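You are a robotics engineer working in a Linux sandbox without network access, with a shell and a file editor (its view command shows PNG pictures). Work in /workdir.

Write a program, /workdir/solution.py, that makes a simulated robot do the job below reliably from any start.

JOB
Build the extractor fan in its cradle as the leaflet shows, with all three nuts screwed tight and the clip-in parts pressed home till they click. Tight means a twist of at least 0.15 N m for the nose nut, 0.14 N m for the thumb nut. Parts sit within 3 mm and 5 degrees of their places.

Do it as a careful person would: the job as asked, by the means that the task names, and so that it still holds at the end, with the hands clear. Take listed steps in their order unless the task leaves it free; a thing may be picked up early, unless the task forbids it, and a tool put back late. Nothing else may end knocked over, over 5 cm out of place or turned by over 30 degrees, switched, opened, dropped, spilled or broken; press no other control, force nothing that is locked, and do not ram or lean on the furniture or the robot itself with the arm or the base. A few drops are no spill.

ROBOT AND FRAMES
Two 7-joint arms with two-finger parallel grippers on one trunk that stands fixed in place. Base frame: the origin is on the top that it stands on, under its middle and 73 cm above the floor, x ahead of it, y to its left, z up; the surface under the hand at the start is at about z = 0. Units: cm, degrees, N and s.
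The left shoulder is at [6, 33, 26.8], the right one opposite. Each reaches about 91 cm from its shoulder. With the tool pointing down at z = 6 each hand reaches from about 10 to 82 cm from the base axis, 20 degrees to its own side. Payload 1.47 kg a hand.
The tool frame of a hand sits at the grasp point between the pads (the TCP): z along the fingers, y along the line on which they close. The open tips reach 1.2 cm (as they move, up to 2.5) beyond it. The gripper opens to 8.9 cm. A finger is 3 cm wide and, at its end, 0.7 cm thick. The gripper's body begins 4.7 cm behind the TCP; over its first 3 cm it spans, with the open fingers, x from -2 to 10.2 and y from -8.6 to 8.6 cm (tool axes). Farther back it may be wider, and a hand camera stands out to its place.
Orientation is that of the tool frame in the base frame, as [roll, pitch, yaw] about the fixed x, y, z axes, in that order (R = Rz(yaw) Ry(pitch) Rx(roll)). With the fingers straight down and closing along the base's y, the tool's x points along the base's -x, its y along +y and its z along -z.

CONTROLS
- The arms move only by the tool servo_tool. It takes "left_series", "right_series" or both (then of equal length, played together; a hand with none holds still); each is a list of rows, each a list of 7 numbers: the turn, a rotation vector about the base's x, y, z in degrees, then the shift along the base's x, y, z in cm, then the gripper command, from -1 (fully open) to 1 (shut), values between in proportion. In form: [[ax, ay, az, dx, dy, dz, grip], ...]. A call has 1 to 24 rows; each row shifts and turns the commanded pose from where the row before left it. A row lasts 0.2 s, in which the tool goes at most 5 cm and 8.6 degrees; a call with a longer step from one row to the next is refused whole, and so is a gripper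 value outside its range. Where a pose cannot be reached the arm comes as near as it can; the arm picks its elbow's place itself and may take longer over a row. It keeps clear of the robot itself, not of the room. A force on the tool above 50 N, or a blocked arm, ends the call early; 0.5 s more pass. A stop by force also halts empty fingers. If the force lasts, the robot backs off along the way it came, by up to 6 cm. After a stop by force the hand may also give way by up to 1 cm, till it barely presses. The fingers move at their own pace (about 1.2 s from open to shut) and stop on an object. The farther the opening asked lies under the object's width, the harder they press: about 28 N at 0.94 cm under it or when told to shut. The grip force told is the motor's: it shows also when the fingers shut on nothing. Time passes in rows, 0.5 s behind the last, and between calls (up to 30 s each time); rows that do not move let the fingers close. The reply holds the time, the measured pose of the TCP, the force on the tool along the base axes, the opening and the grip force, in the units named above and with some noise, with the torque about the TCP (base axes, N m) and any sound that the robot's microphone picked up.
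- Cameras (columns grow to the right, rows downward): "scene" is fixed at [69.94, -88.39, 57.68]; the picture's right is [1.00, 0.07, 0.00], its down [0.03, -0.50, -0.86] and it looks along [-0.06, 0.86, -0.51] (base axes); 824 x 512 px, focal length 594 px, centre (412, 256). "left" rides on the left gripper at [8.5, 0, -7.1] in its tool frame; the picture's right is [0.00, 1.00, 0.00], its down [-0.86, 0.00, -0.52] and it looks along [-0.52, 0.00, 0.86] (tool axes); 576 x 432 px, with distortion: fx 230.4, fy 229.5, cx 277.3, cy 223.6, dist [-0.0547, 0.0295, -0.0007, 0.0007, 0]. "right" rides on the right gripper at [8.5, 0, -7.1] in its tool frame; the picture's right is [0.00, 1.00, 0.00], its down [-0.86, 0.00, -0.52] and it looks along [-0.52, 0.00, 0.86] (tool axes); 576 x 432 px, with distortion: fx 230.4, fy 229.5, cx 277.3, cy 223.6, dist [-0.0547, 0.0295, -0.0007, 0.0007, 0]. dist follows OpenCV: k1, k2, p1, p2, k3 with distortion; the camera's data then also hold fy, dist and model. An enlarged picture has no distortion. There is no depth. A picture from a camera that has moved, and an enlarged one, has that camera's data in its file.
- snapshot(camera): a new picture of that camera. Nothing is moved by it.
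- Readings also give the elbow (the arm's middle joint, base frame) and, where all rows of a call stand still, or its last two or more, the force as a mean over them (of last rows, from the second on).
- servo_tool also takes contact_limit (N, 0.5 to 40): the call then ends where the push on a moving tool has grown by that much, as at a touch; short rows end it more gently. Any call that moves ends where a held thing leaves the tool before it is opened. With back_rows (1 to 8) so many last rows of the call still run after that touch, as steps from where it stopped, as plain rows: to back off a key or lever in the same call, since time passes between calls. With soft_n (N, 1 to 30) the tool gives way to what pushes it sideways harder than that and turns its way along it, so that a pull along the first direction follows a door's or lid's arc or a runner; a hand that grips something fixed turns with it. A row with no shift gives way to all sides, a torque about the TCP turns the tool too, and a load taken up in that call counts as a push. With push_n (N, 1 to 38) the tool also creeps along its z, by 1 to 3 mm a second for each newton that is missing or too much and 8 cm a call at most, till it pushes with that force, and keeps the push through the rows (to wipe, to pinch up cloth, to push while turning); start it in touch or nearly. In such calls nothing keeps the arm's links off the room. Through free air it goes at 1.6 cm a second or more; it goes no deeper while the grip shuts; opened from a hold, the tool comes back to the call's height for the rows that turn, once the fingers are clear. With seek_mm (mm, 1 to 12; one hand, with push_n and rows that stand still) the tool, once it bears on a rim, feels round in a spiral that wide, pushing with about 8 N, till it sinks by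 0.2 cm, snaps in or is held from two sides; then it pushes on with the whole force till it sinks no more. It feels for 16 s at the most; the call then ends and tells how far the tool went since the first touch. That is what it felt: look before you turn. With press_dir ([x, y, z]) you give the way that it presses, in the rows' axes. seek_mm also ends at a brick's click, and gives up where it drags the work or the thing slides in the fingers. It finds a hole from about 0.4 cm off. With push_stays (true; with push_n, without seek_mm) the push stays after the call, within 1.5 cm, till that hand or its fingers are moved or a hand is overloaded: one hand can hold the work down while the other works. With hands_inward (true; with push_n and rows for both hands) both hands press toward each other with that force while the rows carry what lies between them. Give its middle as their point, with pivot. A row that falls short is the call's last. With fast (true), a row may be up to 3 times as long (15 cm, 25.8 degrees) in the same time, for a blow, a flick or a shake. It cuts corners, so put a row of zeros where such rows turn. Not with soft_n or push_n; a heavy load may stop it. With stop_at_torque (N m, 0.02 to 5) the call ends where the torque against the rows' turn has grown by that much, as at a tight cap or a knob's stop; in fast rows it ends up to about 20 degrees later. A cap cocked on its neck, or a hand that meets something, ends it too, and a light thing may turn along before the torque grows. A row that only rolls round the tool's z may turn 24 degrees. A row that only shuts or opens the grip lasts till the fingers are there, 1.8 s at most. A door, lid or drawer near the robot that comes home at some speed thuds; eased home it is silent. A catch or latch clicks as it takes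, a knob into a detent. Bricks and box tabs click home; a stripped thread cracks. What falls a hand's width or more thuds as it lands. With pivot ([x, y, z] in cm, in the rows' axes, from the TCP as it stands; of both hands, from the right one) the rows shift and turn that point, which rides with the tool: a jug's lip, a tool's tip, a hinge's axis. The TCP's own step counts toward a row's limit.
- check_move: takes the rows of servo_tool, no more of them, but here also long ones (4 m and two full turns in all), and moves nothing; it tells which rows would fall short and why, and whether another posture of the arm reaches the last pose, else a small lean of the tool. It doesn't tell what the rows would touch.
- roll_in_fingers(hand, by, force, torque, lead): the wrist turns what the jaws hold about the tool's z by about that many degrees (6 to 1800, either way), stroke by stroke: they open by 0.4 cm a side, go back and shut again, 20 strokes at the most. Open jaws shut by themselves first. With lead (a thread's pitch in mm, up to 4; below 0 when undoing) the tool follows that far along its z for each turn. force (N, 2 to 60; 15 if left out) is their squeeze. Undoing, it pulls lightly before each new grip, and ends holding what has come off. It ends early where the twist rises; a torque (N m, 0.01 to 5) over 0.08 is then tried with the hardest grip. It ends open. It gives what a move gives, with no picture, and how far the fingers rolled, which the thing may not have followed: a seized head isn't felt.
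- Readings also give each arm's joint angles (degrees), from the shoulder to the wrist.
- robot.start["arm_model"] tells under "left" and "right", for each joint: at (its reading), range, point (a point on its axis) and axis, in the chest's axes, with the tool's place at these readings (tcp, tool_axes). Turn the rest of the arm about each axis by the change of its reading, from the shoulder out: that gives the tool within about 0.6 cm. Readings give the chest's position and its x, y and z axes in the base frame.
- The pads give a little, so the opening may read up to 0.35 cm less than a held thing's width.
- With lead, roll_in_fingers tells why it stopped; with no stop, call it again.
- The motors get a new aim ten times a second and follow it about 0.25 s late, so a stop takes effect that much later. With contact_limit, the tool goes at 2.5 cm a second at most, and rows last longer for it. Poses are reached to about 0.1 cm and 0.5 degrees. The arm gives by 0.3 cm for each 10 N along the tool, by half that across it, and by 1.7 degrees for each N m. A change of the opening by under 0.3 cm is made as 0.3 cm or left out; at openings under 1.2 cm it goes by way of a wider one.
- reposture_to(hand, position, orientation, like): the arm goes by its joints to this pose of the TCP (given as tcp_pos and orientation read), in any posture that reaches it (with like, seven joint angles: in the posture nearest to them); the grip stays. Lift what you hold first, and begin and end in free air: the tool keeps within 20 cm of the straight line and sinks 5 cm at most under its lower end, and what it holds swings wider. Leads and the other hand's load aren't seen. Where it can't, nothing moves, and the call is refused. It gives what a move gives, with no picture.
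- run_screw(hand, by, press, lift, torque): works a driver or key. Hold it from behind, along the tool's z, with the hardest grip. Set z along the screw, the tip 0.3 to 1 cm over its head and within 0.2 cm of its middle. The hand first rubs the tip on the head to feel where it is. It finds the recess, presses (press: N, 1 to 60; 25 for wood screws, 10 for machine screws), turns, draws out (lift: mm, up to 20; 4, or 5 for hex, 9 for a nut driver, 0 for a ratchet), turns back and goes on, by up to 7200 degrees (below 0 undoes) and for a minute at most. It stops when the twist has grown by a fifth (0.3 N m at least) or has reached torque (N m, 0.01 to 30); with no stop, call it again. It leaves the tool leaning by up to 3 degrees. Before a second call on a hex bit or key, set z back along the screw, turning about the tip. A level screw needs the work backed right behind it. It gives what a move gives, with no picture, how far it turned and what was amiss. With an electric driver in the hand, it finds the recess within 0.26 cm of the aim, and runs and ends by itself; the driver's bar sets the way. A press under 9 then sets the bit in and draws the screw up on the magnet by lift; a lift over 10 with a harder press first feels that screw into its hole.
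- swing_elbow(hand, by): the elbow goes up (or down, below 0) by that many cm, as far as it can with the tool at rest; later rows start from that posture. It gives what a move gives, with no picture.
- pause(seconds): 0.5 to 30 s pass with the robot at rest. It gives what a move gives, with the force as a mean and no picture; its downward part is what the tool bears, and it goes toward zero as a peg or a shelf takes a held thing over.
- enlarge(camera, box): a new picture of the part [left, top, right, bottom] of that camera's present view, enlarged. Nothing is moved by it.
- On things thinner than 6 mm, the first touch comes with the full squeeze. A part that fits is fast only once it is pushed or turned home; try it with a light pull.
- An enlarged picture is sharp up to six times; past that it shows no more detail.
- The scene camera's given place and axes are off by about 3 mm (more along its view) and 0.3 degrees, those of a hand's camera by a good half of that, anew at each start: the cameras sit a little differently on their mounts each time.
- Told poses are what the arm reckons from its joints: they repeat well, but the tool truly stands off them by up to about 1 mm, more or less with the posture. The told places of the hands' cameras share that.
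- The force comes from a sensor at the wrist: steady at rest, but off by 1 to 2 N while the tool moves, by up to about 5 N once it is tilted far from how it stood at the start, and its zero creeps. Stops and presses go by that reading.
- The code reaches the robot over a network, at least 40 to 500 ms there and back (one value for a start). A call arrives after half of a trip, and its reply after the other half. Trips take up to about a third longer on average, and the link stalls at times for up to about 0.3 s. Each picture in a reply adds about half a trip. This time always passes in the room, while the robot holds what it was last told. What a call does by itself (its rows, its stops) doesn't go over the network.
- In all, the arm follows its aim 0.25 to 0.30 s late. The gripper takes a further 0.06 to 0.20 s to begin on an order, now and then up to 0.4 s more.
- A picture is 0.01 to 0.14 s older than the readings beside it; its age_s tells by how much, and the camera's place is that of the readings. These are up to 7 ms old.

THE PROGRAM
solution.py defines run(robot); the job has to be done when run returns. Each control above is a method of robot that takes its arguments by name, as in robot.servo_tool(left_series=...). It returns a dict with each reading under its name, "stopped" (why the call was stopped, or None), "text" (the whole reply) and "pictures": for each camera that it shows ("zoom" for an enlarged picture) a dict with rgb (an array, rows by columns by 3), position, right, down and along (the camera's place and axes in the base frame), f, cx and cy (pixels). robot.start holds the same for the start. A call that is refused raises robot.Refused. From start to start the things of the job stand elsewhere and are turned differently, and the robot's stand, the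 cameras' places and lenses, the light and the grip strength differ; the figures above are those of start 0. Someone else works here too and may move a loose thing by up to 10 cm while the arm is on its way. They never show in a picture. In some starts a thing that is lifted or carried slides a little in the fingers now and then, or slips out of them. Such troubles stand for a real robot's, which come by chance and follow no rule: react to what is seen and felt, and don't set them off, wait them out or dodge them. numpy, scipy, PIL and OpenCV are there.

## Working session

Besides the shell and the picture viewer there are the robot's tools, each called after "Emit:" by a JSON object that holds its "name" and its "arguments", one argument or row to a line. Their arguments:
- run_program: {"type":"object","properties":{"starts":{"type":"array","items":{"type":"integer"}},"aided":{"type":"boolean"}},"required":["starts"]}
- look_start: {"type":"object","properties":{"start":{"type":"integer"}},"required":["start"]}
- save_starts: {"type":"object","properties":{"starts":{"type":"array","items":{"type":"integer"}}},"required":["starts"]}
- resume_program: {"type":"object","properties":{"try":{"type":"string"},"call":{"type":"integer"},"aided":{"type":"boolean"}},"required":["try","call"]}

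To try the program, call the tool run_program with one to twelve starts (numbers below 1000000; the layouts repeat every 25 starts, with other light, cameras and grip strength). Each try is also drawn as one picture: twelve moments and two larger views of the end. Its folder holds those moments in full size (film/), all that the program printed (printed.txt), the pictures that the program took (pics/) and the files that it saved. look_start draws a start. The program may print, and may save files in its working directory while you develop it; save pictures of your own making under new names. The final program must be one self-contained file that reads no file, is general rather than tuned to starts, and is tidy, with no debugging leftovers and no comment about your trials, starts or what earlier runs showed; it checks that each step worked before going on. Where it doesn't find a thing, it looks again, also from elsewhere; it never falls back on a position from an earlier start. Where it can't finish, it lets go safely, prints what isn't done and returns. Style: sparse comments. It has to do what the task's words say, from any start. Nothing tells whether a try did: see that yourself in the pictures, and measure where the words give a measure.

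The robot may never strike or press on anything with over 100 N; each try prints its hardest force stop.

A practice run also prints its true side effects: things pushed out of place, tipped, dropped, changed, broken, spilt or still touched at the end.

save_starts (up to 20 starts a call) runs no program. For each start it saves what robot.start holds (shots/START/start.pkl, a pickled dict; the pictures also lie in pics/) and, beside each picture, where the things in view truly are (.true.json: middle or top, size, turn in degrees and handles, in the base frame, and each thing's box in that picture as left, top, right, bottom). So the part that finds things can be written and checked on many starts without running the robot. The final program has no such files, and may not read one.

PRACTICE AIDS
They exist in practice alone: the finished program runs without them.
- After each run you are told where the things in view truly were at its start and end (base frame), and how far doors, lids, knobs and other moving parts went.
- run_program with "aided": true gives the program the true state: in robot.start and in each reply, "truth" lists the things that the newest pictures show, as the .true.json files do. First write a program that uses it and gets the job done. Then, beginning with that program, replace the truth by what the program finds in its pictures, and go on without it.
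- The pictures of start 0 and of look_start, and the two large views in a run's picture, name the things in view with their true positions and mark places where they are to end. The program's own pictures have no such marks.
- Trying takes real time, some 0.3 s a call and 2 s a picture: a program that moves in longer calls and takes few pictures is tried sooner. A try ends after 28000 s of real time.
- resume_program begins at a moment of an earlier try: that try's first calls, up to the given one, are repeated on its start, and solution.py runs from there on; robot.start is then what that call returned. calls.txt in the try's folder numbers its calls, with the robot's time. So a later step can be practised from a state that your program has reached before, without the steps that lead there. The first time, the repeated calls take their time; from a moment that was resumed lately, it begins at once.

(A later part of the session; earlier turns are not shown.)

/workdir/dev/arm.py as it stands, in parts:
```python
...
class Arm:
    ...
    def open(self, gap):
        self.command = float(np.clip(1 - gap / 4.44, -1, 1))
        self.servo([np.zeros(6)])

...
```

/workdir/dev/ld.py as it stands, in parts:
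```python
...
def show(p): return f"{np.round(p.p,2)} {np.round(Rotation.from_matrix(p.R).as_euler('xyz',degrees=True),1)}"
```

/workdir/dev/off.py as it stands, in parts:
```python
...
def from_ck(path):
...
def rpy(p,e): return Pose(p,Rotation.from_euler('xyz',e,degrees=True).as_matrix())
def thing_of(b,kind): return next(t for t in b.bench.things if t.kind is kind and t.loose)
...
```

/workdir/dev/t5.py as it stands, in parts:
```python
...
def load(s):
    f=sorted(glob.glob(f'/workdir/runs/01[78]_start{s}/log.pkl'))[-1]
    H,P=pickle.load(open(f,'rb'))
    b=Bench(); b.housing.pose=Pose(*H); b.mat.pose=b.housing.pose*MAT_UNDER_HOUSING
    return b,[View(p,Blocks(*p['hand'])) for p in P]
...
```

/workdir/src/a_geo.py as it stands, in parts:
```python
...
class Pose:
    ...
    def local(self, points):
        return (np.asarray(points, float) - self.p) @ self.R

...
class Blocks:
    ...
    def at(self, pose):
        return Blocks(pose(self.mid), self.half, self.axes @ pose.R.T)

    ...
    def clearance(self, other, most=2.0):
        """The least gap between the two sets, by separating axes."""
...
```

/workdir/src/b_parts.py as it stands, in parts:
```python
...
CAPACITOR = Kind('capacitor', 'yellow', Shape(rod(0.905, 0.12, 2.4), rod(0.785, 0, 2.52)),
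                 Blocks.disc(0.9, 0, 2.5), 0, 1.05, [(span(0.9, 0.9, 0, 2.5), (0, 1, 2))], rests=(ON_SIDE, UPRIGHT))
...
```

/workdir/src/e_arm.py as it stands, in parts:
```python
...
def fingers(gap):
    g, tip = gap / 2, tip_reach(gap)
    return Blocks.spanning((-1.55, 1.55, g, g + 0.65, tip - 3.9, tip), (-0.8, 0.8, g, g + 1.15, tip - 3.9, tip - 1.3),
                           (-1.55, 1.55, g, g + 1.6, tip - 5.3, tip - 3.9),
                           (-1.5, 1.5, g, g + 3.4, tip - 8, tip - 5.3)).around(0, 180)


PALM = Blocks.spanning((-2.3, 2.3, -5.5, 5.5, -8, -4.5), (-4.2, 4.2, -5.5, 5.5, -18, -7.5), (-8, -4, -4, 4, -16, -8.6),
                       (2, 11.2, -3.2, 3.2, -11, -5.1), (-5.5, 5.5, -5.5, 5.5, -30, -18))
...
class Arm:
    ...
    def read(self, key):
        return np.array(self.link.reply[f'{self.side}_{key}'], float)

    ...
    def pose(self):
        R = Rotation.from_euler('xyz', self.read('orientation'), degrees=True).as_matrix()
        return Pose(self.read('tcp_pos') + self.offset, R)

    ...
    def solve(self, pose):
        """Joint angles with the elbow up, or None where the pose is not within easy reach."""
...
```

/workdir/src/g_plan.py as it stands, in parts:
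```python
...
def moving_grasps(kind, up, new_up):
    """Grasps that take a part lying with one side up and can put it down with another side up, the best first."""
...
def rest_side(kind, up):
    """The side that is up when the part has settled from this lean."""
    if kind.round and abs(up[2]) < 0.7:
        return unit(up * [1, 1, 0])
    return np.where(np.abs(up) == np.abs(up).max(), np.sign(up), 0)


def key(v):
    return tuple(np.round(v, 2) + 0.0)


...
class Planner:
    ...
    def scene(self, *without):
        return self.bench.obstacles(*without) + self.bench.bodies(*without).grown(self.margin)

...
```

```bash
cd /workdir; for s in 0 2 4 6 8 10 14 16; do echo "## $s"; grep -E "^(DROP|TROUBLE|GAVE|found .* on fan|== step)" runs/048_start$s/log.txt | awk '/^== step/{h=$0; next} {if(h){print h; h=""} print}' | cut -c1-130; done
```

```text
## 0
== step 1 hood call 64 t=153
DROP hood at 0.86 [55.8 -4.3 14.7]
TROUBLE the left arm was stopped on its way
found hood on fan 0.48 [55.67 -5.78  7.42] [-23.    6.8  21.7]
TROUBLE the hood is not where it was
found hood on fan 0.49 [55.66 -5.86  7.19] [-7.1  6.4 20.6]
TROUBLE no hand gets at the hood
found hood on fan 0.51 [55.67 -5.77  7.59] [-28.9   5.6  21. ]
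found hood on fan 0.46 [55.26 -4.18  9.08] [141.5   7.   21. ]
TROUBLE the hood is not where it was
found hood on fan 0.51 [55.66 -5.77  7.49] [-26.4   8.3  22.6]
TROUBLE the hood is not where it was
found hood on fan 0.5 [55.68 -5.77  7.45] [-25.3   7.2  21.6]
GAVE UP hood the hood is not where it was
== step 2 impeller call 409 t=1250
DROP impeller at 0.31 [47.2  7.8 18.7]
TROUBLE the left arm was stopped on its way
TROUBLE the impeller does not sit in its place
found impeller on fan 0.76 [55.25 -7.46  8.32] [ 8.2  0.1 26.6]
TROUBLE the impeller does not sit in its place
found impeller on fan 0.41 [55.51 -8.62  7.19] [ 1.   2.  15.4]
found impeller on fan 0.4 [55.53 -8.58  7.18] [ 1.3  0.5 16.2]
TROUBLE the impeller is not to be seen
found impeller on fan 0.39 [55.53 -8.68  7.2 ] [-0.1  1.8 15.6]
found impeller on fan 0.4 [55.51 -8.61  7.16] [ 1.1  1.6 15.2]
TROUBLE the impeller is not to be seen
found impeller on fan 0.41 [55.48 -8.63  7.17] [ 0.7  2.1 15.2]
found impeller on fan 0.75 [55.22 -7.47  8.35] [ 7.1  0.2 17.2]
GAVE UP impeller the impeller does not sit in its place
== step 4 timer module call 768 t=1957
DROP timer module at 0.82 [50.3 10.5  6.1]
TROUBLE the right arm was stopped on its way
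== step 6 terminal block call 1030 t=2408
DROP terminal block at 0.37 [41.6 -0.6 14.1]
TROUBLE the left arm was stopped on its way
== step 10 thumb nut call 1318 t=2927
DROP thumb nut at 0.67 [63.1 -5.9 18.5]
TROUBLE the right arm was stopped on its way
found thumb nut on fan 0.23 [44.76 -1.48 11.47] [-4.  23.2 10.2]
found thumb nut on fan 0.3 [40.65 -4.79 12.24] [72.9 24.  82.9]
TROUBLE the thumb nut is not to be seen
found thumb nut on fan 0.24 [44.7  -1.52 11.41] [-6.  25.3 14.7]
found thumb nut on fan 0.28 [40.23  2.45 12.28] [104.   -0.   90.7]
TROUBLE the thumb nut is not to be seen
found thumb nut on fan 0.28 [46.38 -1.97 11.4 ] [-15.5   2.6   0.9]
found thumb nut on fan 0.38 [40.68 -4.68 12.16] [ 71.9 -23.9  98.8]
TROUBLE the thumb nut is not to be seen
found thumb nut on fan 0.25 [45.48 -1.31 11.51] [  0.3 -14.7  -1.4]
found thumb nut on fan 0.29 [41.72 -4.9  11.79] [ 75.8   0.1 -89.7]
TROUBLE the thumb nut is not to be seen
found thumb nut on fan 0.17 [46.12  0.1  13.11] [139.    0.1   0.4]
found thumb nut on fan 0.29 [40.22  2.45 12.24] [102.8   0.   89.5]
GAVE UP thumb nut the thumb nut is not to be seen
== step 14 slat call 1845 t=4015
TROUBLE the slat has not clicked
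TROUBLE the slat is not where it was
found slat on fan 0.91 [55.33 -7.48 11.05] [ -1.4  -0.1 180. ]
TROUBLE the slat has not clicked
TROUBLE the slat has not clicked
DROP slat at 0.53 [ 48.2 -19.9  17.7]
TROUBLE the right arm was stopped on its way
found slat on fan 0.48 [49.69 -7.05 10.98] [-12.8   6.9 179.9]
found slat on fan 0.64 [58.29 -7.25 12.09] [-173.8   86.5 -174.3]
GAVE UP slat the slat has not clicked
== step 15 slat call 2138 t=4624
DROP slat at 0.59 [ 47.9 -32.5   9.7]
TROUBLE the right arm was stopped on its way
TROUBLE the slat has not clicked
## 2
== step 1 hood call 89 t=204
DROP hood at 0.55 [57.1  3.8 15. ]
TROUBLE the right arm was stopped on its way
== step 3 nose nut call 167 t=353
TROUBLE the nose nut has slid too far in the jaws
== step 4 timer module call 295 t=586
DROP timer module at 0.36 [ 42.7 -44.6  10.3]
TROUBLE the right arm was stopped on its way
== step 6 terminal block call 454 t=879
TROUBLE the terminal block is not between the jaws
TROUBLE the jaws met something on their way to the terminal block
DROP terminal block at 0.55 [ 65.5 -41.4   7.1]
TROUBLE the right arm was stopped on its way
== step 8 front frame call 634 t=1214
DROP front frame at 0.28 [ 52.2 -22.9  18.6]
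TROUBLE the right arm was stopped on its way
== step 10 thumb nut call 803 t=1554
DROP thumb nut at 0.52 [56.  12.9  5.9]
TROUBLE the left arm was stopped on its way
== step 14 slat call 1027 t=1954
TROUBLE the left arm was stopped on its way
DROP slat at 0.22 [56.3 20.8 18.1]
TROUBLE the left arm was stopped on its way
== step 16 slat call 1119 t=2112
DROP slat at 0.82 [45.9 30.4 14.6]
TROUBLE the left arm was stopped on its way
## 4
== step 0 motor call 43 t=85
DROP motor at 0.72 [50.8 -3.2 13.6]
TROUBLE the right arm was stopped on its way
found motor on fan 0.5 [51.14 -5.4   9.68] [113.7   6.4   9.8]
TROUBLE the motor is not where it was
== step 2 impeller call 182 t=444
TROUBLE the impeller is not between the jaws
DROP impeller at 0.64 [47.5 -1.8 17.8]
TROUBLE the left arm was stopped on its way
found impeller on fan 0.82 [47.5  -1.58  7.2 ] [ 0.2 -0.2 35.1]
== step 4 timer module call 351 t=727
DROP timer module at 0.28 [ 52.7 -44.1  10.3]
TROUBLE the right arm was stopped on its way
== step 5 capacitor call 454 t=886
DROP capacitor at 0.52 [ 57.7 -40.   12.1]
TROUBLE the right arm was stopped on its way
== step 6 terminal block call 546 t=1036
DROP terminal block at 0.62 [45.2 -5.2 17.6]
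TROUBLE the left arm was stopped on its way
TROUBLE the terminal block is not where it was
== step 8 front frame call 718 t=1330
DROP front frame at 0.45 [ 48.  -14.   18.3]
TROUBLE the left arm was stopped on its way
found front frame on fan 0.25 [50.15 -7.59  6.81] [-0.8 -1.5  0.1]
== step 11 pilot lens call 1079 t=2056
DROP pilot lens at 0.94 [41.2 -8.9 18. ]
TROUBLE the right arm was stopped on its way
## 6
== step 1 hood call 107 t=216
DROP hood at 0.54 [57.3  3.7 14.7]
TROUBLE the left arm was stopped on its way
== step 3 nose nut call 238 t=452
DROP nose nut at 0.18 [67.2 19.2 14.2]
TROUBLE the left arm was stopped on its way
== step 5 capacitor call 481 t=860
DROP capacitor at 0.26 [ 60.4 -34.7  13.9]
TROUBLE the right arm was stopped on its way
== step 6 terminal block call 599 t=1062
DROP terminal block at 0.51 [ 39.8 -38.9   9.6]
TROUBLE the right arm was stopped on its way
== step 10 thumb nut call 862 t=1515
DROP thumb nut at 0.26 [53.3  6.  18.1]
TROUBLE the right arm was stopped on its way
== step 14 slat call 1101 t=1936
DROP slat at 0.37 [57.4 15.6 18.4]
TROUBLE the left arm was stopped on its way
== step 16 slat call 1169 t=2049
TROUBLE the slat has not clicked
## 8
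== step 1 hood call 66 t=138
DROP hood at 0.3 [54.7  9.2 14.8]
TROUBLE the left arm was stopped on its way
== step 2 impeller call 138 t=254
DROP impeller at 0.69 [48.9 15.2  8.9]
TROUBLE the right arm was stopped on its way
== step 4 timer module call 304 t=512
DROP wiring cover at 0.74 [ 53.3 -42.4  11.7]
TROUBLE the right arm was stopped on its way
TROUBLE the spot is not bare
== step 6 terminal block call 513 t=848
TROUBLE the left arm was stopped on its way
TROUBLE the terminal block is not between the jaws
TROUBLE the terminal block is not between the jaws
== step 16 slat call 1119 t=1803
TROUBLE the left arm was stopped on its way
## 10
== step 2 impeller call 122 t=231
DROP impeller at 0.37 [47.5 -1.9 17.5]
TROUBLE the left arm was stopped on its way
found impeller on fan 0.08 [ 50.79 -12.55   6.56] [-0.1 -0.1 -0.1]
TROUBLE the jaws met something on their way to the impeller
found impeller on fan 0.08 [ 50.8  -12.56   6.57] [-0.5  0.2  0.2]
TROUBLE the jaws met something on their way to the impeller
found impeller on fan 0.08 [ 49.76 -12.52   5.63] [-0.4  4.6  0.9]
found impeller on fan 0.07 [ 49.75 -12.79   6.41] [ 2.8 -0.6 -0.2]
TROUBLE the jaws met something on their way to the impeller
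found impeller on fan 0.08 [ 50.8  -12.49   6.56] [1.1 0.4 0. ]
found impeller on fan 0.08 [ 50.01 -13.29   5.38] [-1.1  0.5 -0.1]
TROUBLE the impeller is not where it was
found impeller on fan 0.08 [ 50.81 -12.55   6.51] [ 0.  -0.2  0.3]
found impeller on fan 0.08 [ 50.05 -13.31   5.36] [-0.6  0.   0.2]
GAVE UP impeller the impeller is not where it was
== step 4 timer module call 509 t=1053
DROP timer module at 0.46 [ 47.2 -49.1  11.9]
TROUBLE the right arm was stopped on its way
== step 6 terminal block call 686 t=1340
TROUBLE the terminal block is not between the jaws
== step 10 thumb nut call 947 t=1750
TROUBLE the thumb nut is not between the jaws
found thumb nut on fan 0.41 [ 35.76 -11.88  13.13] [-139.8    1.8    4.5]
DROP thumb nut at 0.6 [51.8 14.2  9. ]
TROUBLE the left arm was stopped on its way
## 14
== step 1 hood call 69 t=151
DROP hood at 0.15 [54.1 12.2 14.5]
TROUBLE the left arm was stopped on its way
== step 4 timer module call 307 t=545
DROP timer module at 0.54 [ 60.6 -43.4   5.3]
TROUBLE the right arm was stopped on its way
== step 5 capacitor call 416 t=717
TROUBLE the capacitor is not between the jaws
TROUBLE the jaws met something on their way to the capacitor
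found capacitor on fan 0.12 [44.62 -7.23  6.96] [ -3.8   2.5 -12.9]
DROP front frame at 0.4 [ 53.  -15.1  20.7]
TROUBLE the right arm was stopped on its way
TROUBLE the jaws met something on their way to the capacitor
found terminal block on fan 0.19 [ 44.51 -12.03   6.2 ] [ 5.7 -5.  88.6]
found capacitor on fan 0.13 [44.62 -7.25  6.81] [-1.9  3.5 12. ]
TROUBLE the capacitor is not between the jaws
GAVE UP capacitor no place to look from
== step 6 terminal block call 603 t=1128
DROP terminal block at 0.73 [ 52.5 -37.2   9.8]
TROUBLE the right arm was stopped on its way
TROUBLE the right arm was stopped on its way
== step 7 wiring cover call 730 t=1348
TROUBLE the right arm was stopped on its way
== step 8 front frame call 775 t=1428
TROUBLE the front frame is not between the jaws
found front frame on fan 0.24 [54.98 -7.49  7.71] [ 0.3  0.  -0. ]
found front frame on fan 0.26 [55.42 -7.66  7.36] [-0.6 -0.3 -0.1]
TROUBLE the front frame is not to be seen
found front frame on fan 0.25 [54.98 -7.55  7.69] [ 0.1  0.4 -0.1]
found front frame on fan 0.24 [55.19 -7.52  6.9 ] [-1.1  1.9  0.4]
TROUBLE the front frame is not to be seen
found front frame on fan 0.24 [54.95 -7.54  7.71] [ 0.1  0.9 -0.1]
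found front frame on fan 0.28 [55.23 -8.11  6.85] [-0.6  0.6 -0.1]
TROUBLE the front frame is not to be seen
found front frame on fan 0.25 [54.99 -7.53  7.7 ] [ 0.   0.5 -0.1]
found front frame on fan 0.22 [55.11 -8.01  8.12] [-1.   1.   0.2]
== step 9 thumb nut call 1147 t=2465
DROP thumb nut at 0.98 [48.4 -0.4 18.1]
TROUBLE the left arm was stopped on its way
found thumb nut on fan 0.56 [49.97 -7.32 11.71] [  7.1 -16.2   5.9]
== step 10 thumb nut call 1314 t=2777
DROP thumb nut at 0.31 [63.1  0.9 18.6]
TROUBLE the right arm was stopped on its way
== step 11 pilot lens call 1469 t=3059
DROP pilot lens at 0.58 [ 51.  -22.1  17.8]
TROUBLE the right arm was stopped on its way
TROUBLE the pilot lens is not where it was
== step 12 slat call 1574 t=3233
TROUBLE the slat is not between the jaws
## 16
== step 1 hood call 74 t=152
DROP hood at 0.19 [55.9 11.7 14.6]
TROUBLE the left arm was stopped on its way
== step 5 capacitor call 367 t=624
TROUBLE the jaws met something on their way to the capacitor
== step 6 terminal block call 456 t=766
DROP terminal block at 0.81 [ 46.5 -18.2  13.6]
TROUBLE the right arm was stopped on its way
== step 8 front frame call 614 t=1027
DROP front frame at 0.33 [ 52.8 -30.   20.9]
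TROUBLE the right arm was stopped on its way
== step 10 thumb nut call 768 t=1274
DROP thumb nut at 0.68 [53.4 11.9  5.7]
TROUBLE the left arm was stopped on its way
== step 12 slat call 910 t=1504
DROP slat at 0.84 [60.8 -1.6 19.2]
TROUBLE the left arm was stopped on its way
found slat on fan 0.36 [60.76 -8.19 11.94] [  0.7  -5.8 179.6]
found slat on fan 0.51 [50.74 -7.25 11.15] [   0.4   18.1 -179.9]
TROUBLE the slat does not go in
found slat on fan 0.37 [60.77 -8.21 11.96] [  0.8  -4.6 179.5]
found slat on fan 0.39 [55.6  -7.28 11.77] [  0.6   1.4 179.8]
TROUBLE the slat does not go in
TROUBLE the slat does not go in
TROUBLE the slat does not go in
== step 16 slat call 1329 t=2454
TROUBLE no hand gets at the slat
found slat on fan 0.68 [58.36 -7.47 12.56] [173.2  81.6 172.6]
TROUBLE no hand gets at the slat
found slat on fan 0.46 [50.34 -6.99 11.37] [   0.6    2.5 -180. ]
TROUBLE no hand gets at the slat
TROUBLE the slat is not where it was
found slat on fan 0.72 [58.48 -7.04 12.02] [11.6 76.2 11.9]
TROUBLE the slat is not where it was
found slat on fan 0.0 [60.45 -7.62 10.93] [  0.8   1.8 179.5]
found slat on fan 0.73 [53.8  -7.5  12.79] [-172.9   89.7 -173.6]
GAVE UP slat the slat is not where it was
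```

```bash
cd /workdir && awk '/^== step 5/{p=1} /^== step 6/{p=0} p' runs/048_start14/log.txt | cut -c1-170; echo; awk '/^== step 8/{p=1} /^== step 9/{p=0} p' runs/048_start14/log.txt | cut -c1-150 | head -50; grep -n "capac" runs/048_start14/log.txt | head -3; cat dev/off.py dev/vw.py dev/vw2.py
```

```text
== step 5 capacitor call 416 t=717
  confirm capacitor 0.86 1.0 [ 34.98 -32.27   0.67] [53.6 -0.5 79.9] [-0.04  0.02 -0.07]
  top -1
t=728 capacitor right slack 0.6 lean 15 -> [49.27 10.31  3.35] [ 126.4    0.5 -100.1]
  confirm capacitor 0.66 1.0 [ 37.03 -32.55   2.09] [124.4  -0.1 -96.8] [ 0.07  0.09 -0.07]
  top 0
  took capacitor right 1.87 2.56
TROUBLE the capacitor is not between the jaws
found capacitor  0.72 [ 34.95 -32.35   0.7 ] [-7.1 53.5 -7.7]
  confirm capacitor 0.8 1.0 [ 34.91 -32.37   0.77] [-7.3 54.4 -7.9] [-0.04 -0.03  0.07]
  top -1
t=774 capacitor right slack 0.6 lean 15 -> [49.3  10.51  3.33] [-172.7  -54.4  172.1]
  confirm capacitor 0.75 1.0 [ 37.13 -32.33   2.14] [-172.1  -57.1  171.2] [ 0.18  0.01 -0.08]
  top 0
TROUBLE the jaws met something on their way to the capacitor
found capacitor  0.63 [ 34.96 -32.36   0.74] [-0.5 53.9  0.8]
found capacitor on fan 0.12 [44.62 -7.23  6.96] [ -3.8   2.5 -12.9]
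found capacitor  0.63 [ 34.95 -32.35   0.72] [ -9.4  53.2 -10.8]
  confirm capacitor 0.83 1.0 [ 34.91 -32.37   0.77] [ -9.7  53.8 -10.7] [-0.04 -0.02  0.05]
  top -1
t=880 front frame right slack 0.6 lean 0 -> [48.28 11.49  1.2 ] [0. 0. 0.]
  confirm front frame 0.96 1.0 [ 47.23 -29.53   1.2 ] [-0. -0. -0.] [ 0.03 -0.01 -0.03]
  flipped 0.86
  took front frame right 1.79 1.8
DROP front frame at 0.4 [ 53.  -15.1  20.7]
TROUBLE the right arm was stopped on its way
found front frame  0.73 [ 48.93 -25.29   9.31] [ 90.   -0.  175.3]
t=943 capacitor right slack 0.6 lean 15 -> [ 52.22 -34.49   3.34] [-170.3  -53.8  169.3]
  confirm capacitor 0.8 1.0 [ 36.96 -32.33   2.13] [-170.4  -53.3  169.4] [ 0.02 -0.   -0.09]
  top 0
TROUBLE the jaws met something on their way to the capacitor
found capacitor  0.59 [ 34.96 -32.37   0.71] [53.8  0.1 91.1]
found terminal block on fan 0.19 [ 44.51 -12.03   6.2 ] [ 5.7 -5.  88.6]
found capacitor on fan 0.13 [44.62 -7.25  6.81] [-1.9  3.5 12. ]
found terminal block  0.73 [ 42.54 -39.78   2.01] [90. -0. 35.]
found capacitor  0.59 [ 34.96 -32.37   0.74] [53.9  0.2 91.4]
  confirm capacitor 0.9 1.0 [ 34.95 -32.36   0.73] [54.1  0.2 91.1] [-0.01  0.01 -0.01]
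  top -2
t=1090 capacitor right slack 0.6 lean 15 -> [ 42.22 -32.48   3.34] [125.9  -0.2 -88.9]
  confirm capacitor 0.85 1.0 [ 37.01 -32.33   2.03] [126.2  -0.2 -89. ] [ 0.04 -0.02 -0.17]
  top 1
  took capacitor right 2.0 3.05
TROUBLE the capacitor is not between the jaws
found capacitor  0.79 [ 34.88 -32.75   0.92] [90.  -0.1 41.3]
GAVE UP capacitor no place to look from

== step 8 front frame call 775 t=1428
t=1428 front frame right slack 0.6 lean 25 -> [ 47.03 -30.7    9.22] [ 90.   -0.  175.3]
  confirm front frame 0.84 1.0 [ 48.95 -25.24   9.24] [ 89.9  -0.  175.6] [ 0.02  0.05 -0.07]
  flipped 0.94
  took front frame right 0.0 1.8
TROUBLE the front frame is not between the jaws
found front frame  0.26 [ 49.35 -24.07   9.87] [-179.1   66.1  -83.4]
found front frame on fan 0.24 [54.98 -7.49  7.71] [ 0.3  0.  -0. ]
found front frame  0.24 [ 40.18 -10.23   7.7 ] [   8.4   40.1 -177.7]
found front frame on fan 0.26 [55.42 -7.66  7.36] [-0.6 -0.3 -0.1]
found front frame  0.26 [ 38.43 -63.8    0.  ] [  -0.     0.  -179.5]
TROUBLE the front frame is not to be seen
found front frame  0.27 [ 49.77 -24.06   9.83] [178.4  65.9 -86.1]
found front frame on fan 0.25 [54.98 -7.55  7.69] [ 0.1  0.4 -0.1]
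found front frame  0.17 [ 51.47 -25.73   9.22] [-179.4   89.9  -83.6]
found front frame on fan 0.24 [55.19 -7.52  6.9 ] [-1.1  1.9  0.4]
found front frame  0.25 [ 49.3  -24.01   9.77] [-178.6   65.1  -83. ]
TROUBLE the front frame is not to be seen
found front frame  0.26 [ 49.27 -24.07   9.85] [-179.2   65.8  -83.6]
found front frame on fan 0.24 [54.95 -7.54  7.71] [ 0.1  0.9 -0.1]
found front frame  0.24 [39.72 -9.58  8.2 ] [ -0.  -39.9  -0.2]
found front frame on fan 0.28 [55.23 -8.11  6.85] [-0.6  0.6 -0.1]
found front frame  0.23 [ 49.3  -24.02   9.8 ] [-178.8   65.5  -83.2]
TROUBLE the front frame is not to be seen
found front frame  0.25 [ 49.31 -24.06   9.88] [-179.3   65.9  -83.5]
found front frame on fan 0.25 [54.99 -7.53  7.7 ] [ 0.   0.5 -0.1]
found front frame  0.27 [ 51.64 -23.56   9.85] [177.8  65.6 -86.5]
found front frame on fan 0.22 [55.11 -8.01  8.12] [-1.   1.   0.2]
found front frame  0.75 [ 48.75 -17.62   6.96] [45.8 -0.2  5.8]
  confirm front frame 0.81 1.0 [ 48.71 -17.64   7.03] [45.8 -0.1  5.8] [-0.03 -0.01  0.07]
  flipped 0.74
t=2383 front frame right slack 0.6 lean 0 -> [ 47.21 -28.51   1.2 ] [   0.     0.  -174.1]
  confirm front frame 0.92 1.0 [ 48.74 -17.6    6.95] [45.9 -0.1  5.8] [ 0.02  0.04 -0.08]
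  flipped 0.84
  took front frame right 1.79 1.8
  hold 0.95 [0.14 0.08 0.  ] [-0.6  0.4  0. ] | slid 0.96 [0.14 0.08 0.07] [-0.3  0.2  0. ]
  down [ 0.09 -0.03  0.12]
  confirm front frame 0.96 1.0 [ 47.28 -28.58   1.22] [  -0.    -0.  -173.6] [-0.02 -0.    0.02]
  flipped 0.87
t=2417 front frame right slack 0.6 lean 0 -> None
  confirm front frame 0.96 1.0 [ 47.26 -28.6    1.23] [  -0.1   -0.1 -173.6] [-0.03 -0.02  0.  ]
  flipped 0.87
  took front frame right 1.79 1.8
  hold 0.93 [-0.03 -0.05 -0.  ] [-0.5  0.1 -0. ] | slid 0.94 [-0.01 -0.06 -0.06] [-0.3  0.2 -0. ]
  base 0.88 [-0.03 -0.02  0.05] [ 0.07 -0.05  0.21]
  lowered -0.04 of 5.4 [ 0.09 -0.04] [0.4 0.5 1.6] [ 0.02 -0.3   0.03]
  verify 0.9 [-0.03 -0.05 -0.02] [-0.2 -0.   0. ] TRUE [55.2, -7.6, 9.3] yaw -90.0 tilt 0
15:found capacitor  0.85 [ 35.02 -32.29   0.74] [52.7 -0.5 79.7]
155:== step 5 capacitor call 416 t=717
156:  confirm capacitor 0.86 1.0 [ 34.98 -32.27   0.67] [53.6 -0.5 79.9] [-0.04  0.02 -0.07]
import os; os.makedirs('/tmp/w',exist_ok=True); os.chdir('/tmp/w')
exec(open('/workdir/solution.py').read())
def from_ck(path):
    state=pickle.load(open('/workdir/runs/'+path,'rb'))
    class Fake: start=state['start']
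    b=_Builder(Fake())
    b.bench.housing.pose = Pose(*state['housing']); b.bench.mat.pose = b.bench.housing.pose * MAT_UNDER_HOUSING
    b.bench.clutter = Blocks(*state['clutter'])
    for t, (p, loose, top) in zip(b.bench.things, state['things']): t.pose, t.loose, t.top_known, t.score = p and Pose(*p), loose, top, float(bool(p))
    for a, (o, s, c) in zip(b.arms, state['arms']): a.offset, a.skew, a.command = o, Pose(*s), c
    if path<'026':
        c=b.bench.clutter[:1]; R=c.axes[0].T; foot=c.mid[0]-R@[-3.8,0,16.5]; P=Pose(foot,R@turn(Y,38))
        board = Blocks.spanning((-1, 0, -21.3, 21.3, 0, 30.3), (-10, 0, -21.3, 21.3, 0, 20))
        b.bench.clutter=board.at(P*Pose([-0.3, 0, 0.4], turn(Y, -30)))+b.bench.clutter[1:]
    for a in b.arms: a.mind(b.bench.clutter)
    b.planner = Planner(b.bench, b.arms); b.todo = SEATS[state['n']:]
    return b
def rpy(p,e): return Pose(p,Rotation.from_euler('xyz',e,degrees=True).as_matrix())
def thing_of(b,kind): return next(t for t in b.bench.things if t.kind is kind and t.loose)
def pic(run,n,b=None,arm=None):
    import json; from PIL import Image
    d=json.load(open(f'/workdir/runs/{run}/pics/{n:03d}_zoom.json')); d['rgb']=np.array(Image.open(f'/workdir/runs/{run}/pics/{n:03d}_zoom.png').convert('RGB'))
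    return d
exec(open('/workdir/dev/off.py').read())
import glob,re
def view_of(run,n,b,arm,gap):
    d=pic(run,n); v=View(d); tool=v.cam*arm.mount.inv(); tool=tool.shifted(arm.offset)
    v.hand=(fingers(gap)+PALM[:1]).at(tool); v.cam=(v.cam*arm.skew).shifted(arm.offset); return v
def last_view(run,kfile):
    im=cv2.imread(glob.glob(f'/workdir/runs/{run}/{kfile}')[0])[::8,::8].astype(float); bestn=None
    for f in glob.glob(f'/workdir/runs/{run}/pics/*_zoom.png'):
        e=np.abs(cv2.imread(f)[::8,::8]-im).mean()
        if bestn is None or e<bestn[0]: bestn=(e,int(f.split('/')[-1].split('_')[0]))
    return bestn[1]
if __name__=='__main__':
  for run,n,k in (('031_start16',4,'k018_verify*'),('031_start17',4,'k016_verify*'),('031_start23',4,'k018_verify*'),('031_start24',4,'k021_verify*'),('031_start15',6,'k026_verify*'),('024_start26',4,'k*verify_module*'),('024_start33',4,'k*verify_module*'),('031_start18',6,'k*verify_block*'),('031_start22',16,'k063*'),('031_start22',16,'k064*'),('031_start22',16,'k065*')):
    b=from_ck(f'{run}/ck{n:02d}.pkl'); seat=SEATS[n]; t=thing_of(b,seat.kind); t.pose=b.bench.base(seat).pose*seat.pose
    v=view_of(run,last_view(run,k),b,b.arms[n!=16],1.8); out=[]
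    for name,starts,prior in (('old',[t.pose],belief([0.05,0.05,0.4],[2,2,2])),('new',[t.pose.nudged(np.r_[0,0,0,np.radians(a)*t.pose.R[:,int(seat.kind in LONG)]]) for a in (0,-5,5)],belief([0.07,0.07,0.15],[6,6,3]))):
        p,m=best(fit(t.kind.shape,s,[v],(0.3,0.2,0.12,0.08),prior,b.bench.bodies(t),anchor=t.pose) for s in starts); e=t.pose.step_to(p)
        out.append(f'{name} {m:.2f} {np.round(e[:3],2)} {np.round(np.degrees(e[3:]),1)}')
    print(run,t.kind.name,*out)
src=open('/workdir/dev/vw.py').read().split("if __name__")[0]; exec(src)
def views_of(run,b,lo,hi):
    out=[]
    for f in sorted(glob.glob(f'/workdir/runs/{run}/pics/*_zoom.json'),key=lambda f:int(f.split('/')[-1].split('_')[0])):
        n=int(f.split('/')[-1].split('_')[0])
        if lo<=n<=hi:
            d=json.load(open(f)); side=d.get('camera') or d.get('name')
            arm=b.arms[0] if side=='left' else b.arms[1] if side=='right' else b.arms[int(d['position'][1]<0)]
            v=view_of(run,n,b,arm,4); v.n=n; out.append(v)
    return out
def share(kind,pose,v,others):
    P=pose(np.concatenate([h.mid[0]+0.55*h.half[0]*np.r_[CORNERS,[0*Z]] for h,_ in kind.handles]))
    s=v.shows(P,others)
    return round(float(v.tone(kind.tone,P)[s].mean()),2) if s.sum()>3 else None
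if __name__=='__main__':
  print(open('/workdir/runs/031_start16/pics/'+sorted(os.listdir('/workdir/runs/031_start16/pics'))[10]).read()[:600])
  for run in ('031_start16','031_start17','031_start23','031_start15'):
    b=from_ck(run+'/ck00.pkl'); V=views_of(run,b,20,75)
    print(run,len(V),[(t.kind.name.split()[-1],[share(t.kind,t.pose,v,b.bench.bodies(t)) for v in nearest(V,t.middle)]) for t in b.bench.things if t.kind is not SLAT or t is b.bench.things[2]])
  for run,lo,kind,P in (('031_start16',320,TIMER,[([41.47,-7.9,3.01],[87.4,70.8,178]),([41.36,-24.05,1.47],[80.3,-.6,-179.8]),([42.83,-16.87,1.99],[81.2,2.4,178.6]),([53.55,3.58,1.35],[97.9,-17.8,-179.8])]),('031_start17',290,TIMER,[([42.01,-.05,1.47],[90.8,8.4,91]),([53.47,-37.56,2.09],[114.3,-1.2,-178.6]),([62.66,-21.45,1.79],[90,0,0])])):
    b=from_ck(run+'/ck04.pkl'); V=views_of(run,b,lo,lo+120); t=thing_of(b,kind)
    for p,e in P:
        pose=rpy(p,e); print(run,p,[share(kind,pose,v,b.bench.bodies(t)) for v in V if v.shows(pose.p)][:12])
```

```bash
cd /workdir && for r in runs/0{3,4}*_start{14,39,64}; do [ -f $r/log.txt ] && { echo "## $r"; awk '/^== step 5/{p=1} /^== step 6/{p=0} p' $r/log.txt | grep -E "^(t=|TROUBLE|  took|  top|  shoved)" | cut -c1-130; }; done; sed -n 414,450p runs/048_start14/calls.txt | cut -c1-200; cat dev/mont.py
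```

```text
## runs/031_start14
## runs/032_start14
  top -1
t=655 capacitor right slack 0.6 lean 0 -> [51.  14.7  2.1] [90.  -0.  79.7]
TROUBLE the capacitor is not where it was
  top -1
t=678 capacitor right slack 0.6 lean 0 -> [51.99  8.46  2.1 ] [90.  -0.  90.5]
  top 1
  took capacitor right 1.79 1.8
TROUBLE the right arm was stopped on its way
TROUBLE the right arm was stopped on its way
TROUBLE the right arm was stopped on its way
TROUBLE the right arm was stopped on its way
TROUBLE the right arm was stopped on its way
## runs/033_start14
## runs/034_start14
## runs/035_start14
## runs/036_start14
## runs/037_start14
## runs/038_start14
## runs/039_start14
## runs/040_start14
## runs/041_start14
  top -1
t=626 capacitor right slack 0.6 lean 0 -> [51.03 13.71  2.1 ] [90.  -0.  79.4]
  top 1
  took capacitor right 1.77 1.8
  top 1
t=660 capacitor left slack 0.6 lean 35 -> [58.25  6.48  1.19] [  0.    0.  -40.8]
  top 1
  took capacitor left 1.79 1.8
  top 1
t=695 capacitor left slack 0.6 lean 0 -> None
  top 1
  took capacitor left 1.79 1.8
## runs/042_start14
  top -1
TROUBLE no hand gets at the capacitor
  top -1
TROUBLE no hand gets at the capacitor
  top -1
TROUBLE no hand gets at the capacitor
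  top -1
TROUBLE no hand gets at the capacitor
  top -1
TROUBLE no hand gets at the capacitor
  top -1
TROUBLE no hand gets at the capacitor
  top -1
TROUBLE no hand gets at the capacitor
  top -1
TROUBLE no hand gets at the capacitor
  top -1
TROUBLE no hand gets at the capacitor
  top -1
TROUBLE no hand gets at the capacitor
## runs/048_start14
  top -1
t=728 capacitor right slack 0.6 lean 15 -> [49.27 10.31  3.35] [ 126.4    0.5 -100.1]
  top 0
  took capacitor right 1.87 2.56
TROUBLE the capacitor is not between the jaws
  top -1
t=774 capacitor right slack 0.6 lean 15 -> [49.3  10.51  3.33] [-172.7  -54.4  172.1]
  top 0
TROUBLE the jaws met something on their way to the capacitor
  top -1
t=880 front frame right slack 0.6 lean 0 -> [48.28 11.49  1.2 ] [0. 0. 0.]
  took front frame right 1.79 1.8
TROUBLE the right arm was stopped on its way
t=943 capacitor right slack 0.6 lean 15 -> [ 52.22 -34.49   3.34] [-170.3  -53.8  169.3]
  top 0
TROUBLE the jaws met something on their way to the capacitor
  top -2
t=1090 capacitor right slack 0.6 lean 15 -> [ 42.22 -32.48   3.34] [125.9  -0.2 -88.9]
  top 1
  took capacitor right 2.0 3.05
TROUBLE the capacitor is not between the jaws
## runs/043_start39
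  top -1
t=542 capacitor right slack 0.6 lean 15 -> [ 61.16 -46.71   3.37] [ 127.1    1.1 -100.1]
  top 0
  took capacitor right 1.92 2.56
TROUBLE the capacitor is not between the jaws
  top -1
t=577 front frame right slack 0.6 lean 0 -> [47.39 11.53  1.2 ] [ 0.   0.  -0.5]
  took front frame right 1.8 1.8
t=611 capacitor right slack 0.6 lean 15 -> [ 48.24 -30.52   3.35] [126.4   0.2 -92.8]
  top 0
  took capacitor right 1.76 2.03
TROUBLE the capacitor is not where it was
  top -2
t=652 capacitor right slack 0.6 lean 0 -> [ 49.33 -31.08   2.11] [  90.    -0.  -118.7]
  top 1
  took capacitor right 2.48 2.5
  top 1
t=679 capacitor right slack 0.6 lean 35 -> [ 56.26 -25.5    1.2 ] [   0.     0.  -179.1]
  top 1
  took capacitor right 1.76 1.8
  top 1
t=707 capacitor right slack 0.6 lean 0 -> None
  top 1
  took capacitor right 1.8 1.8
414 715.7 s servo_tool
415 717.4 s servo_tool
416 717.6 s enlarge
417 720.0 s reposture_to
418 720.2 s enlarge
419 722.9 s reposture_to
420 725.8 s reposture_to
421 728.5 s reposture_to
422 728.8 s enlarge
423 732.5 s servo_tool
424 735.2 s reposture_to
425 737.1 s reposture_to
426 739.6 s reposture_to
427 740.8 s servo_tool
428 741.0 s enlarge
429 743.8 s servo_tool
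430 745.8 s servo_tool
431 747.4 s servo_tool
432 748.3 s servo_tool
433 749.7 s servo_tool
434 751.5 s servo_tool
435 752.8 s servo_tool
436 754.5 s reposture_to
437 754.8 s enlarge
438 757.0 s reposture_to
439 757.2 s enlarge
440 761.8 s reposture_to
441 762.0 s enlarge
442 764.9 s reposture_to
443 765.1 s enlarge
444 770.3 s reposture_to
445 770.5 s enlarge
446 774.2 s reposture_to
447 774.4 s enlarge
448 778.0 s servo_tool
449 781.7 s reposture_to
450 784.1 s servo_tool
import sys, cv2, numpy as np
out=sys.argv[1]; ncol=int(sys.argv[2]); sc=float(sys.argv[3]); fs=sys.argv[4:]
ims=[cv2.imread(f) for f in fs]
ims=[cv2.resize(i,None,fx=sc,fy=sc,interpolation=cv2.INTER_AREA if sc<1 else cv2.INTER_CUBIC) for i in ims]
H=max(i.shape[0] for i in ims); W=max(i.shape[1] for i in ims)
nr=-(-len(ims)//ncol)
M=np.zeros((nr*H,ncol*W,3),np.uint8)
for k,i in enumerate(ims):
    r,c=divmod(k,ncol); M[r*H:r*H+i.shape[0],c*W:c*W+i.shape[1]]=i
    lab='/'.join(fs[k].split('/')[-3:]).replace('/pics','').replace('.png','')
    cv2.putText(M,lab[-28:],(c*W+3,r*H+13),0,0.42,(0,0,0),3);cv2.putText(M,lab[-28:],(c*W+3,r*H+13),0,0.42,(0,255,255),1)
cv2.imwrite(out,M)
```

```bash
cd /workdir && ls runs/048_start14/pics | awk -F_ '$1>=418 && $1<=452' | grep png | tr '\n' ' '; python3 dev/mont.py /tmp/m.png 3 0.6 runs/048_start14/pics/{422,428,437,439}_zoom.png runs/048_start14/pics/{430,431}_right.png 2>&1 | tail -1; cat runs/048_start14/pics/428_zoom.json | head -c 600
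```

```text
419_zoom.png 428_zoom.png 429_zoom.png 451_zoom.png 
{"position": [44.81, 5.59, 20.28], "right": [1.0, 0.0045, 0.0001], "down": [0.0038, -0.8608, 0.509], "along": [0.0024, -0.509, -0.8608], "f": 682.2, "cx": 293.8, "cy": 108.1, "age_s": 0.03}
```

```bash
cd /workdir && python3 - <<'EOF'
import glob,json
for f in sorted(glob.glob('runs/048_start14/pics/*_zoom.json'),key=lambda f:int(f.split('/')[-1].split('_')[0])):
    d=json.load(open(f)); n=int(f.split('/')[-1].split('_')[0])
    if 455<=n<=560: print(n,d['position'],d['f'])
EOF
```

```text
462 [44.77, 5.49, 25.27] 1220.8
464 [49.92, -30.13, 19.98] 1358.1
468 [22.26, -34.69, 20.04] 1373.4
474 [47.78, -30.2, 15.54] 1373.4
483 [41.92, -21.71, 36.29] 483.6
486 [38.9, -43.05, 36.27] 482.0
488 [30.47, -17.04, 23.15] 817.7
490 [41.77, -47.49, 23.23] 968.6
492 [49.07, -27.35, 19.92] 1358.1
494 [27.25, -43.12, 19.99] 1374.6
498 [47.93, -30.79, 14.75] 1375.8
504 [42.02, -21.6, 36.18] 480.1
506 [38.87, -43.01, 36.24] 482.0
509 [30.48, -16.94, 23.16] 826.1
511 [41.77, -47.58, 23.24] 973.9
513 [48.26, 5.42, 39.54] 487.3
515 [57.65, -20.23, 39.56] 499.9
517 [50.45, -34.47, 36.18] 466.4
519 [30.29, -42.5, 36.16] 416.8
521 [73.44, -34.46, 36.21] 466.6
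523 [53.37, -42.54, 36.24] 391.4
525 [73.5, -3.4, 36.15] 536.5
527 [53.39, -11.46, 36.23] 393.7
529 [50.48, -3.44, 36.26] 468.1
532 [30.35, -11.45, 36.22] 465.0
535 [50.09, 27.31, 36.25] 468.1
537 [30.17, 19.5, 36.24] 416.8
539 [73.06, 27.24, 36.24] 464.9
541 [53.2, 19.44, 36.2] 415.5
544 [30.58, -16.97, 23.31] 819.2
546 [41.79, -47.58, 23.36] 966.6
548 [49.13, -27.27, 20.04] 1358.1
550 [27.29, -43.1, 19.97] 1374.6
554 [40.3, -20.89, 18.81] 386.1
```

```bash
cd /workdir && python3 dev/mont.py /tmp/m.png 3 0.7 runs/048_start14/pics/{464,468,474,488,490,498}_zoom.png
```

```text
(no output)
```

View /tmp/m.png

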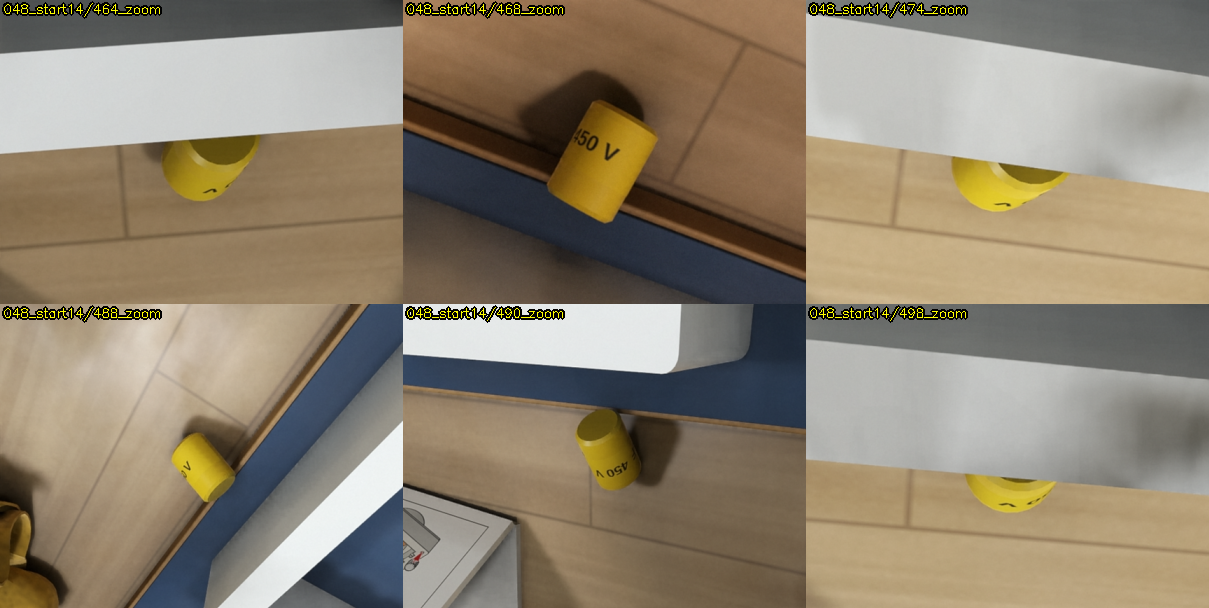

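```bash
cd /workdir && cat > dev/t30.py <<'EOF'
exec(open('/workdir/dev/off.py').read())
b=from_ck('048_start14/ck05.pkl'); t=thing_of(b,CAPACITOR); t.pose=rpy([37.03,-32.55,2.09],[124.4,-0.1,-96.8]); P=b.planner
up=t.pose.R[2]; flat=rest_side(CAPACITOR,up); print(up,flat, b.bench.mat.pose.local(t.middle))
G=moving_grasps(CAPACITOR,key(up),key(flat)); print(len(G)); P.margin=.05; scene=P.scene(t)
from collections import Counter
c=Counter()
for g in G:
    tool=t.pose*g.hold; arm=b.arms[1]
    palm=PALM.at(tool).clearance(scene); j=(fingers(g.width+.6)+fingers(g.width)).at(tool).clearance(scene)
    c[(palm>.5,j>.05,arm.solve(tool) is not None)]+=1
    if palm>.5 and arm.solve(tool) is not None and j>-.2: print(show(tool),round(g.width,2),round(j,2))
print(c)
EOF
python3 dev/t30.py | tail -40
```

```text
[ 0.    0.83 -0.56] [ 0.  1. -0.] [-17.2  -24.94   0.18]
226
[ 35.49 -32.36   3.68] [179.9  -0.4  -6.8] 1.8 0.14
[ 35.   -32.31   3.34] [179.9  -0.4  -6.8] 1.8 0.63
[ 35.99 -32.42   4.02] [179.9  -0.4  -6.8] 1.8 0.35
[ 34.51 -32.25   3.  ] [179.9  -0.4  -6.8] 1.8 0.51
[ 35.49 -32.36   3.98] [179.9  -0.4  -6.8] 1.8 0.31
[ 35.   -32.3    3.64] [179.9  -0.4  -6.8] 1.8 0.63
[ 34.5  -32.25   3.3 ] [179.9  -0.4  -6.8] 1.8 0.81
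Counter({(np.True_, np.True_, False): 137, (np.False_, np.True_, False): 75, (True, np.True_, True): 7, (np.True_, np.False_, False): 4, (np.False_, np.False_, False): 3})
```

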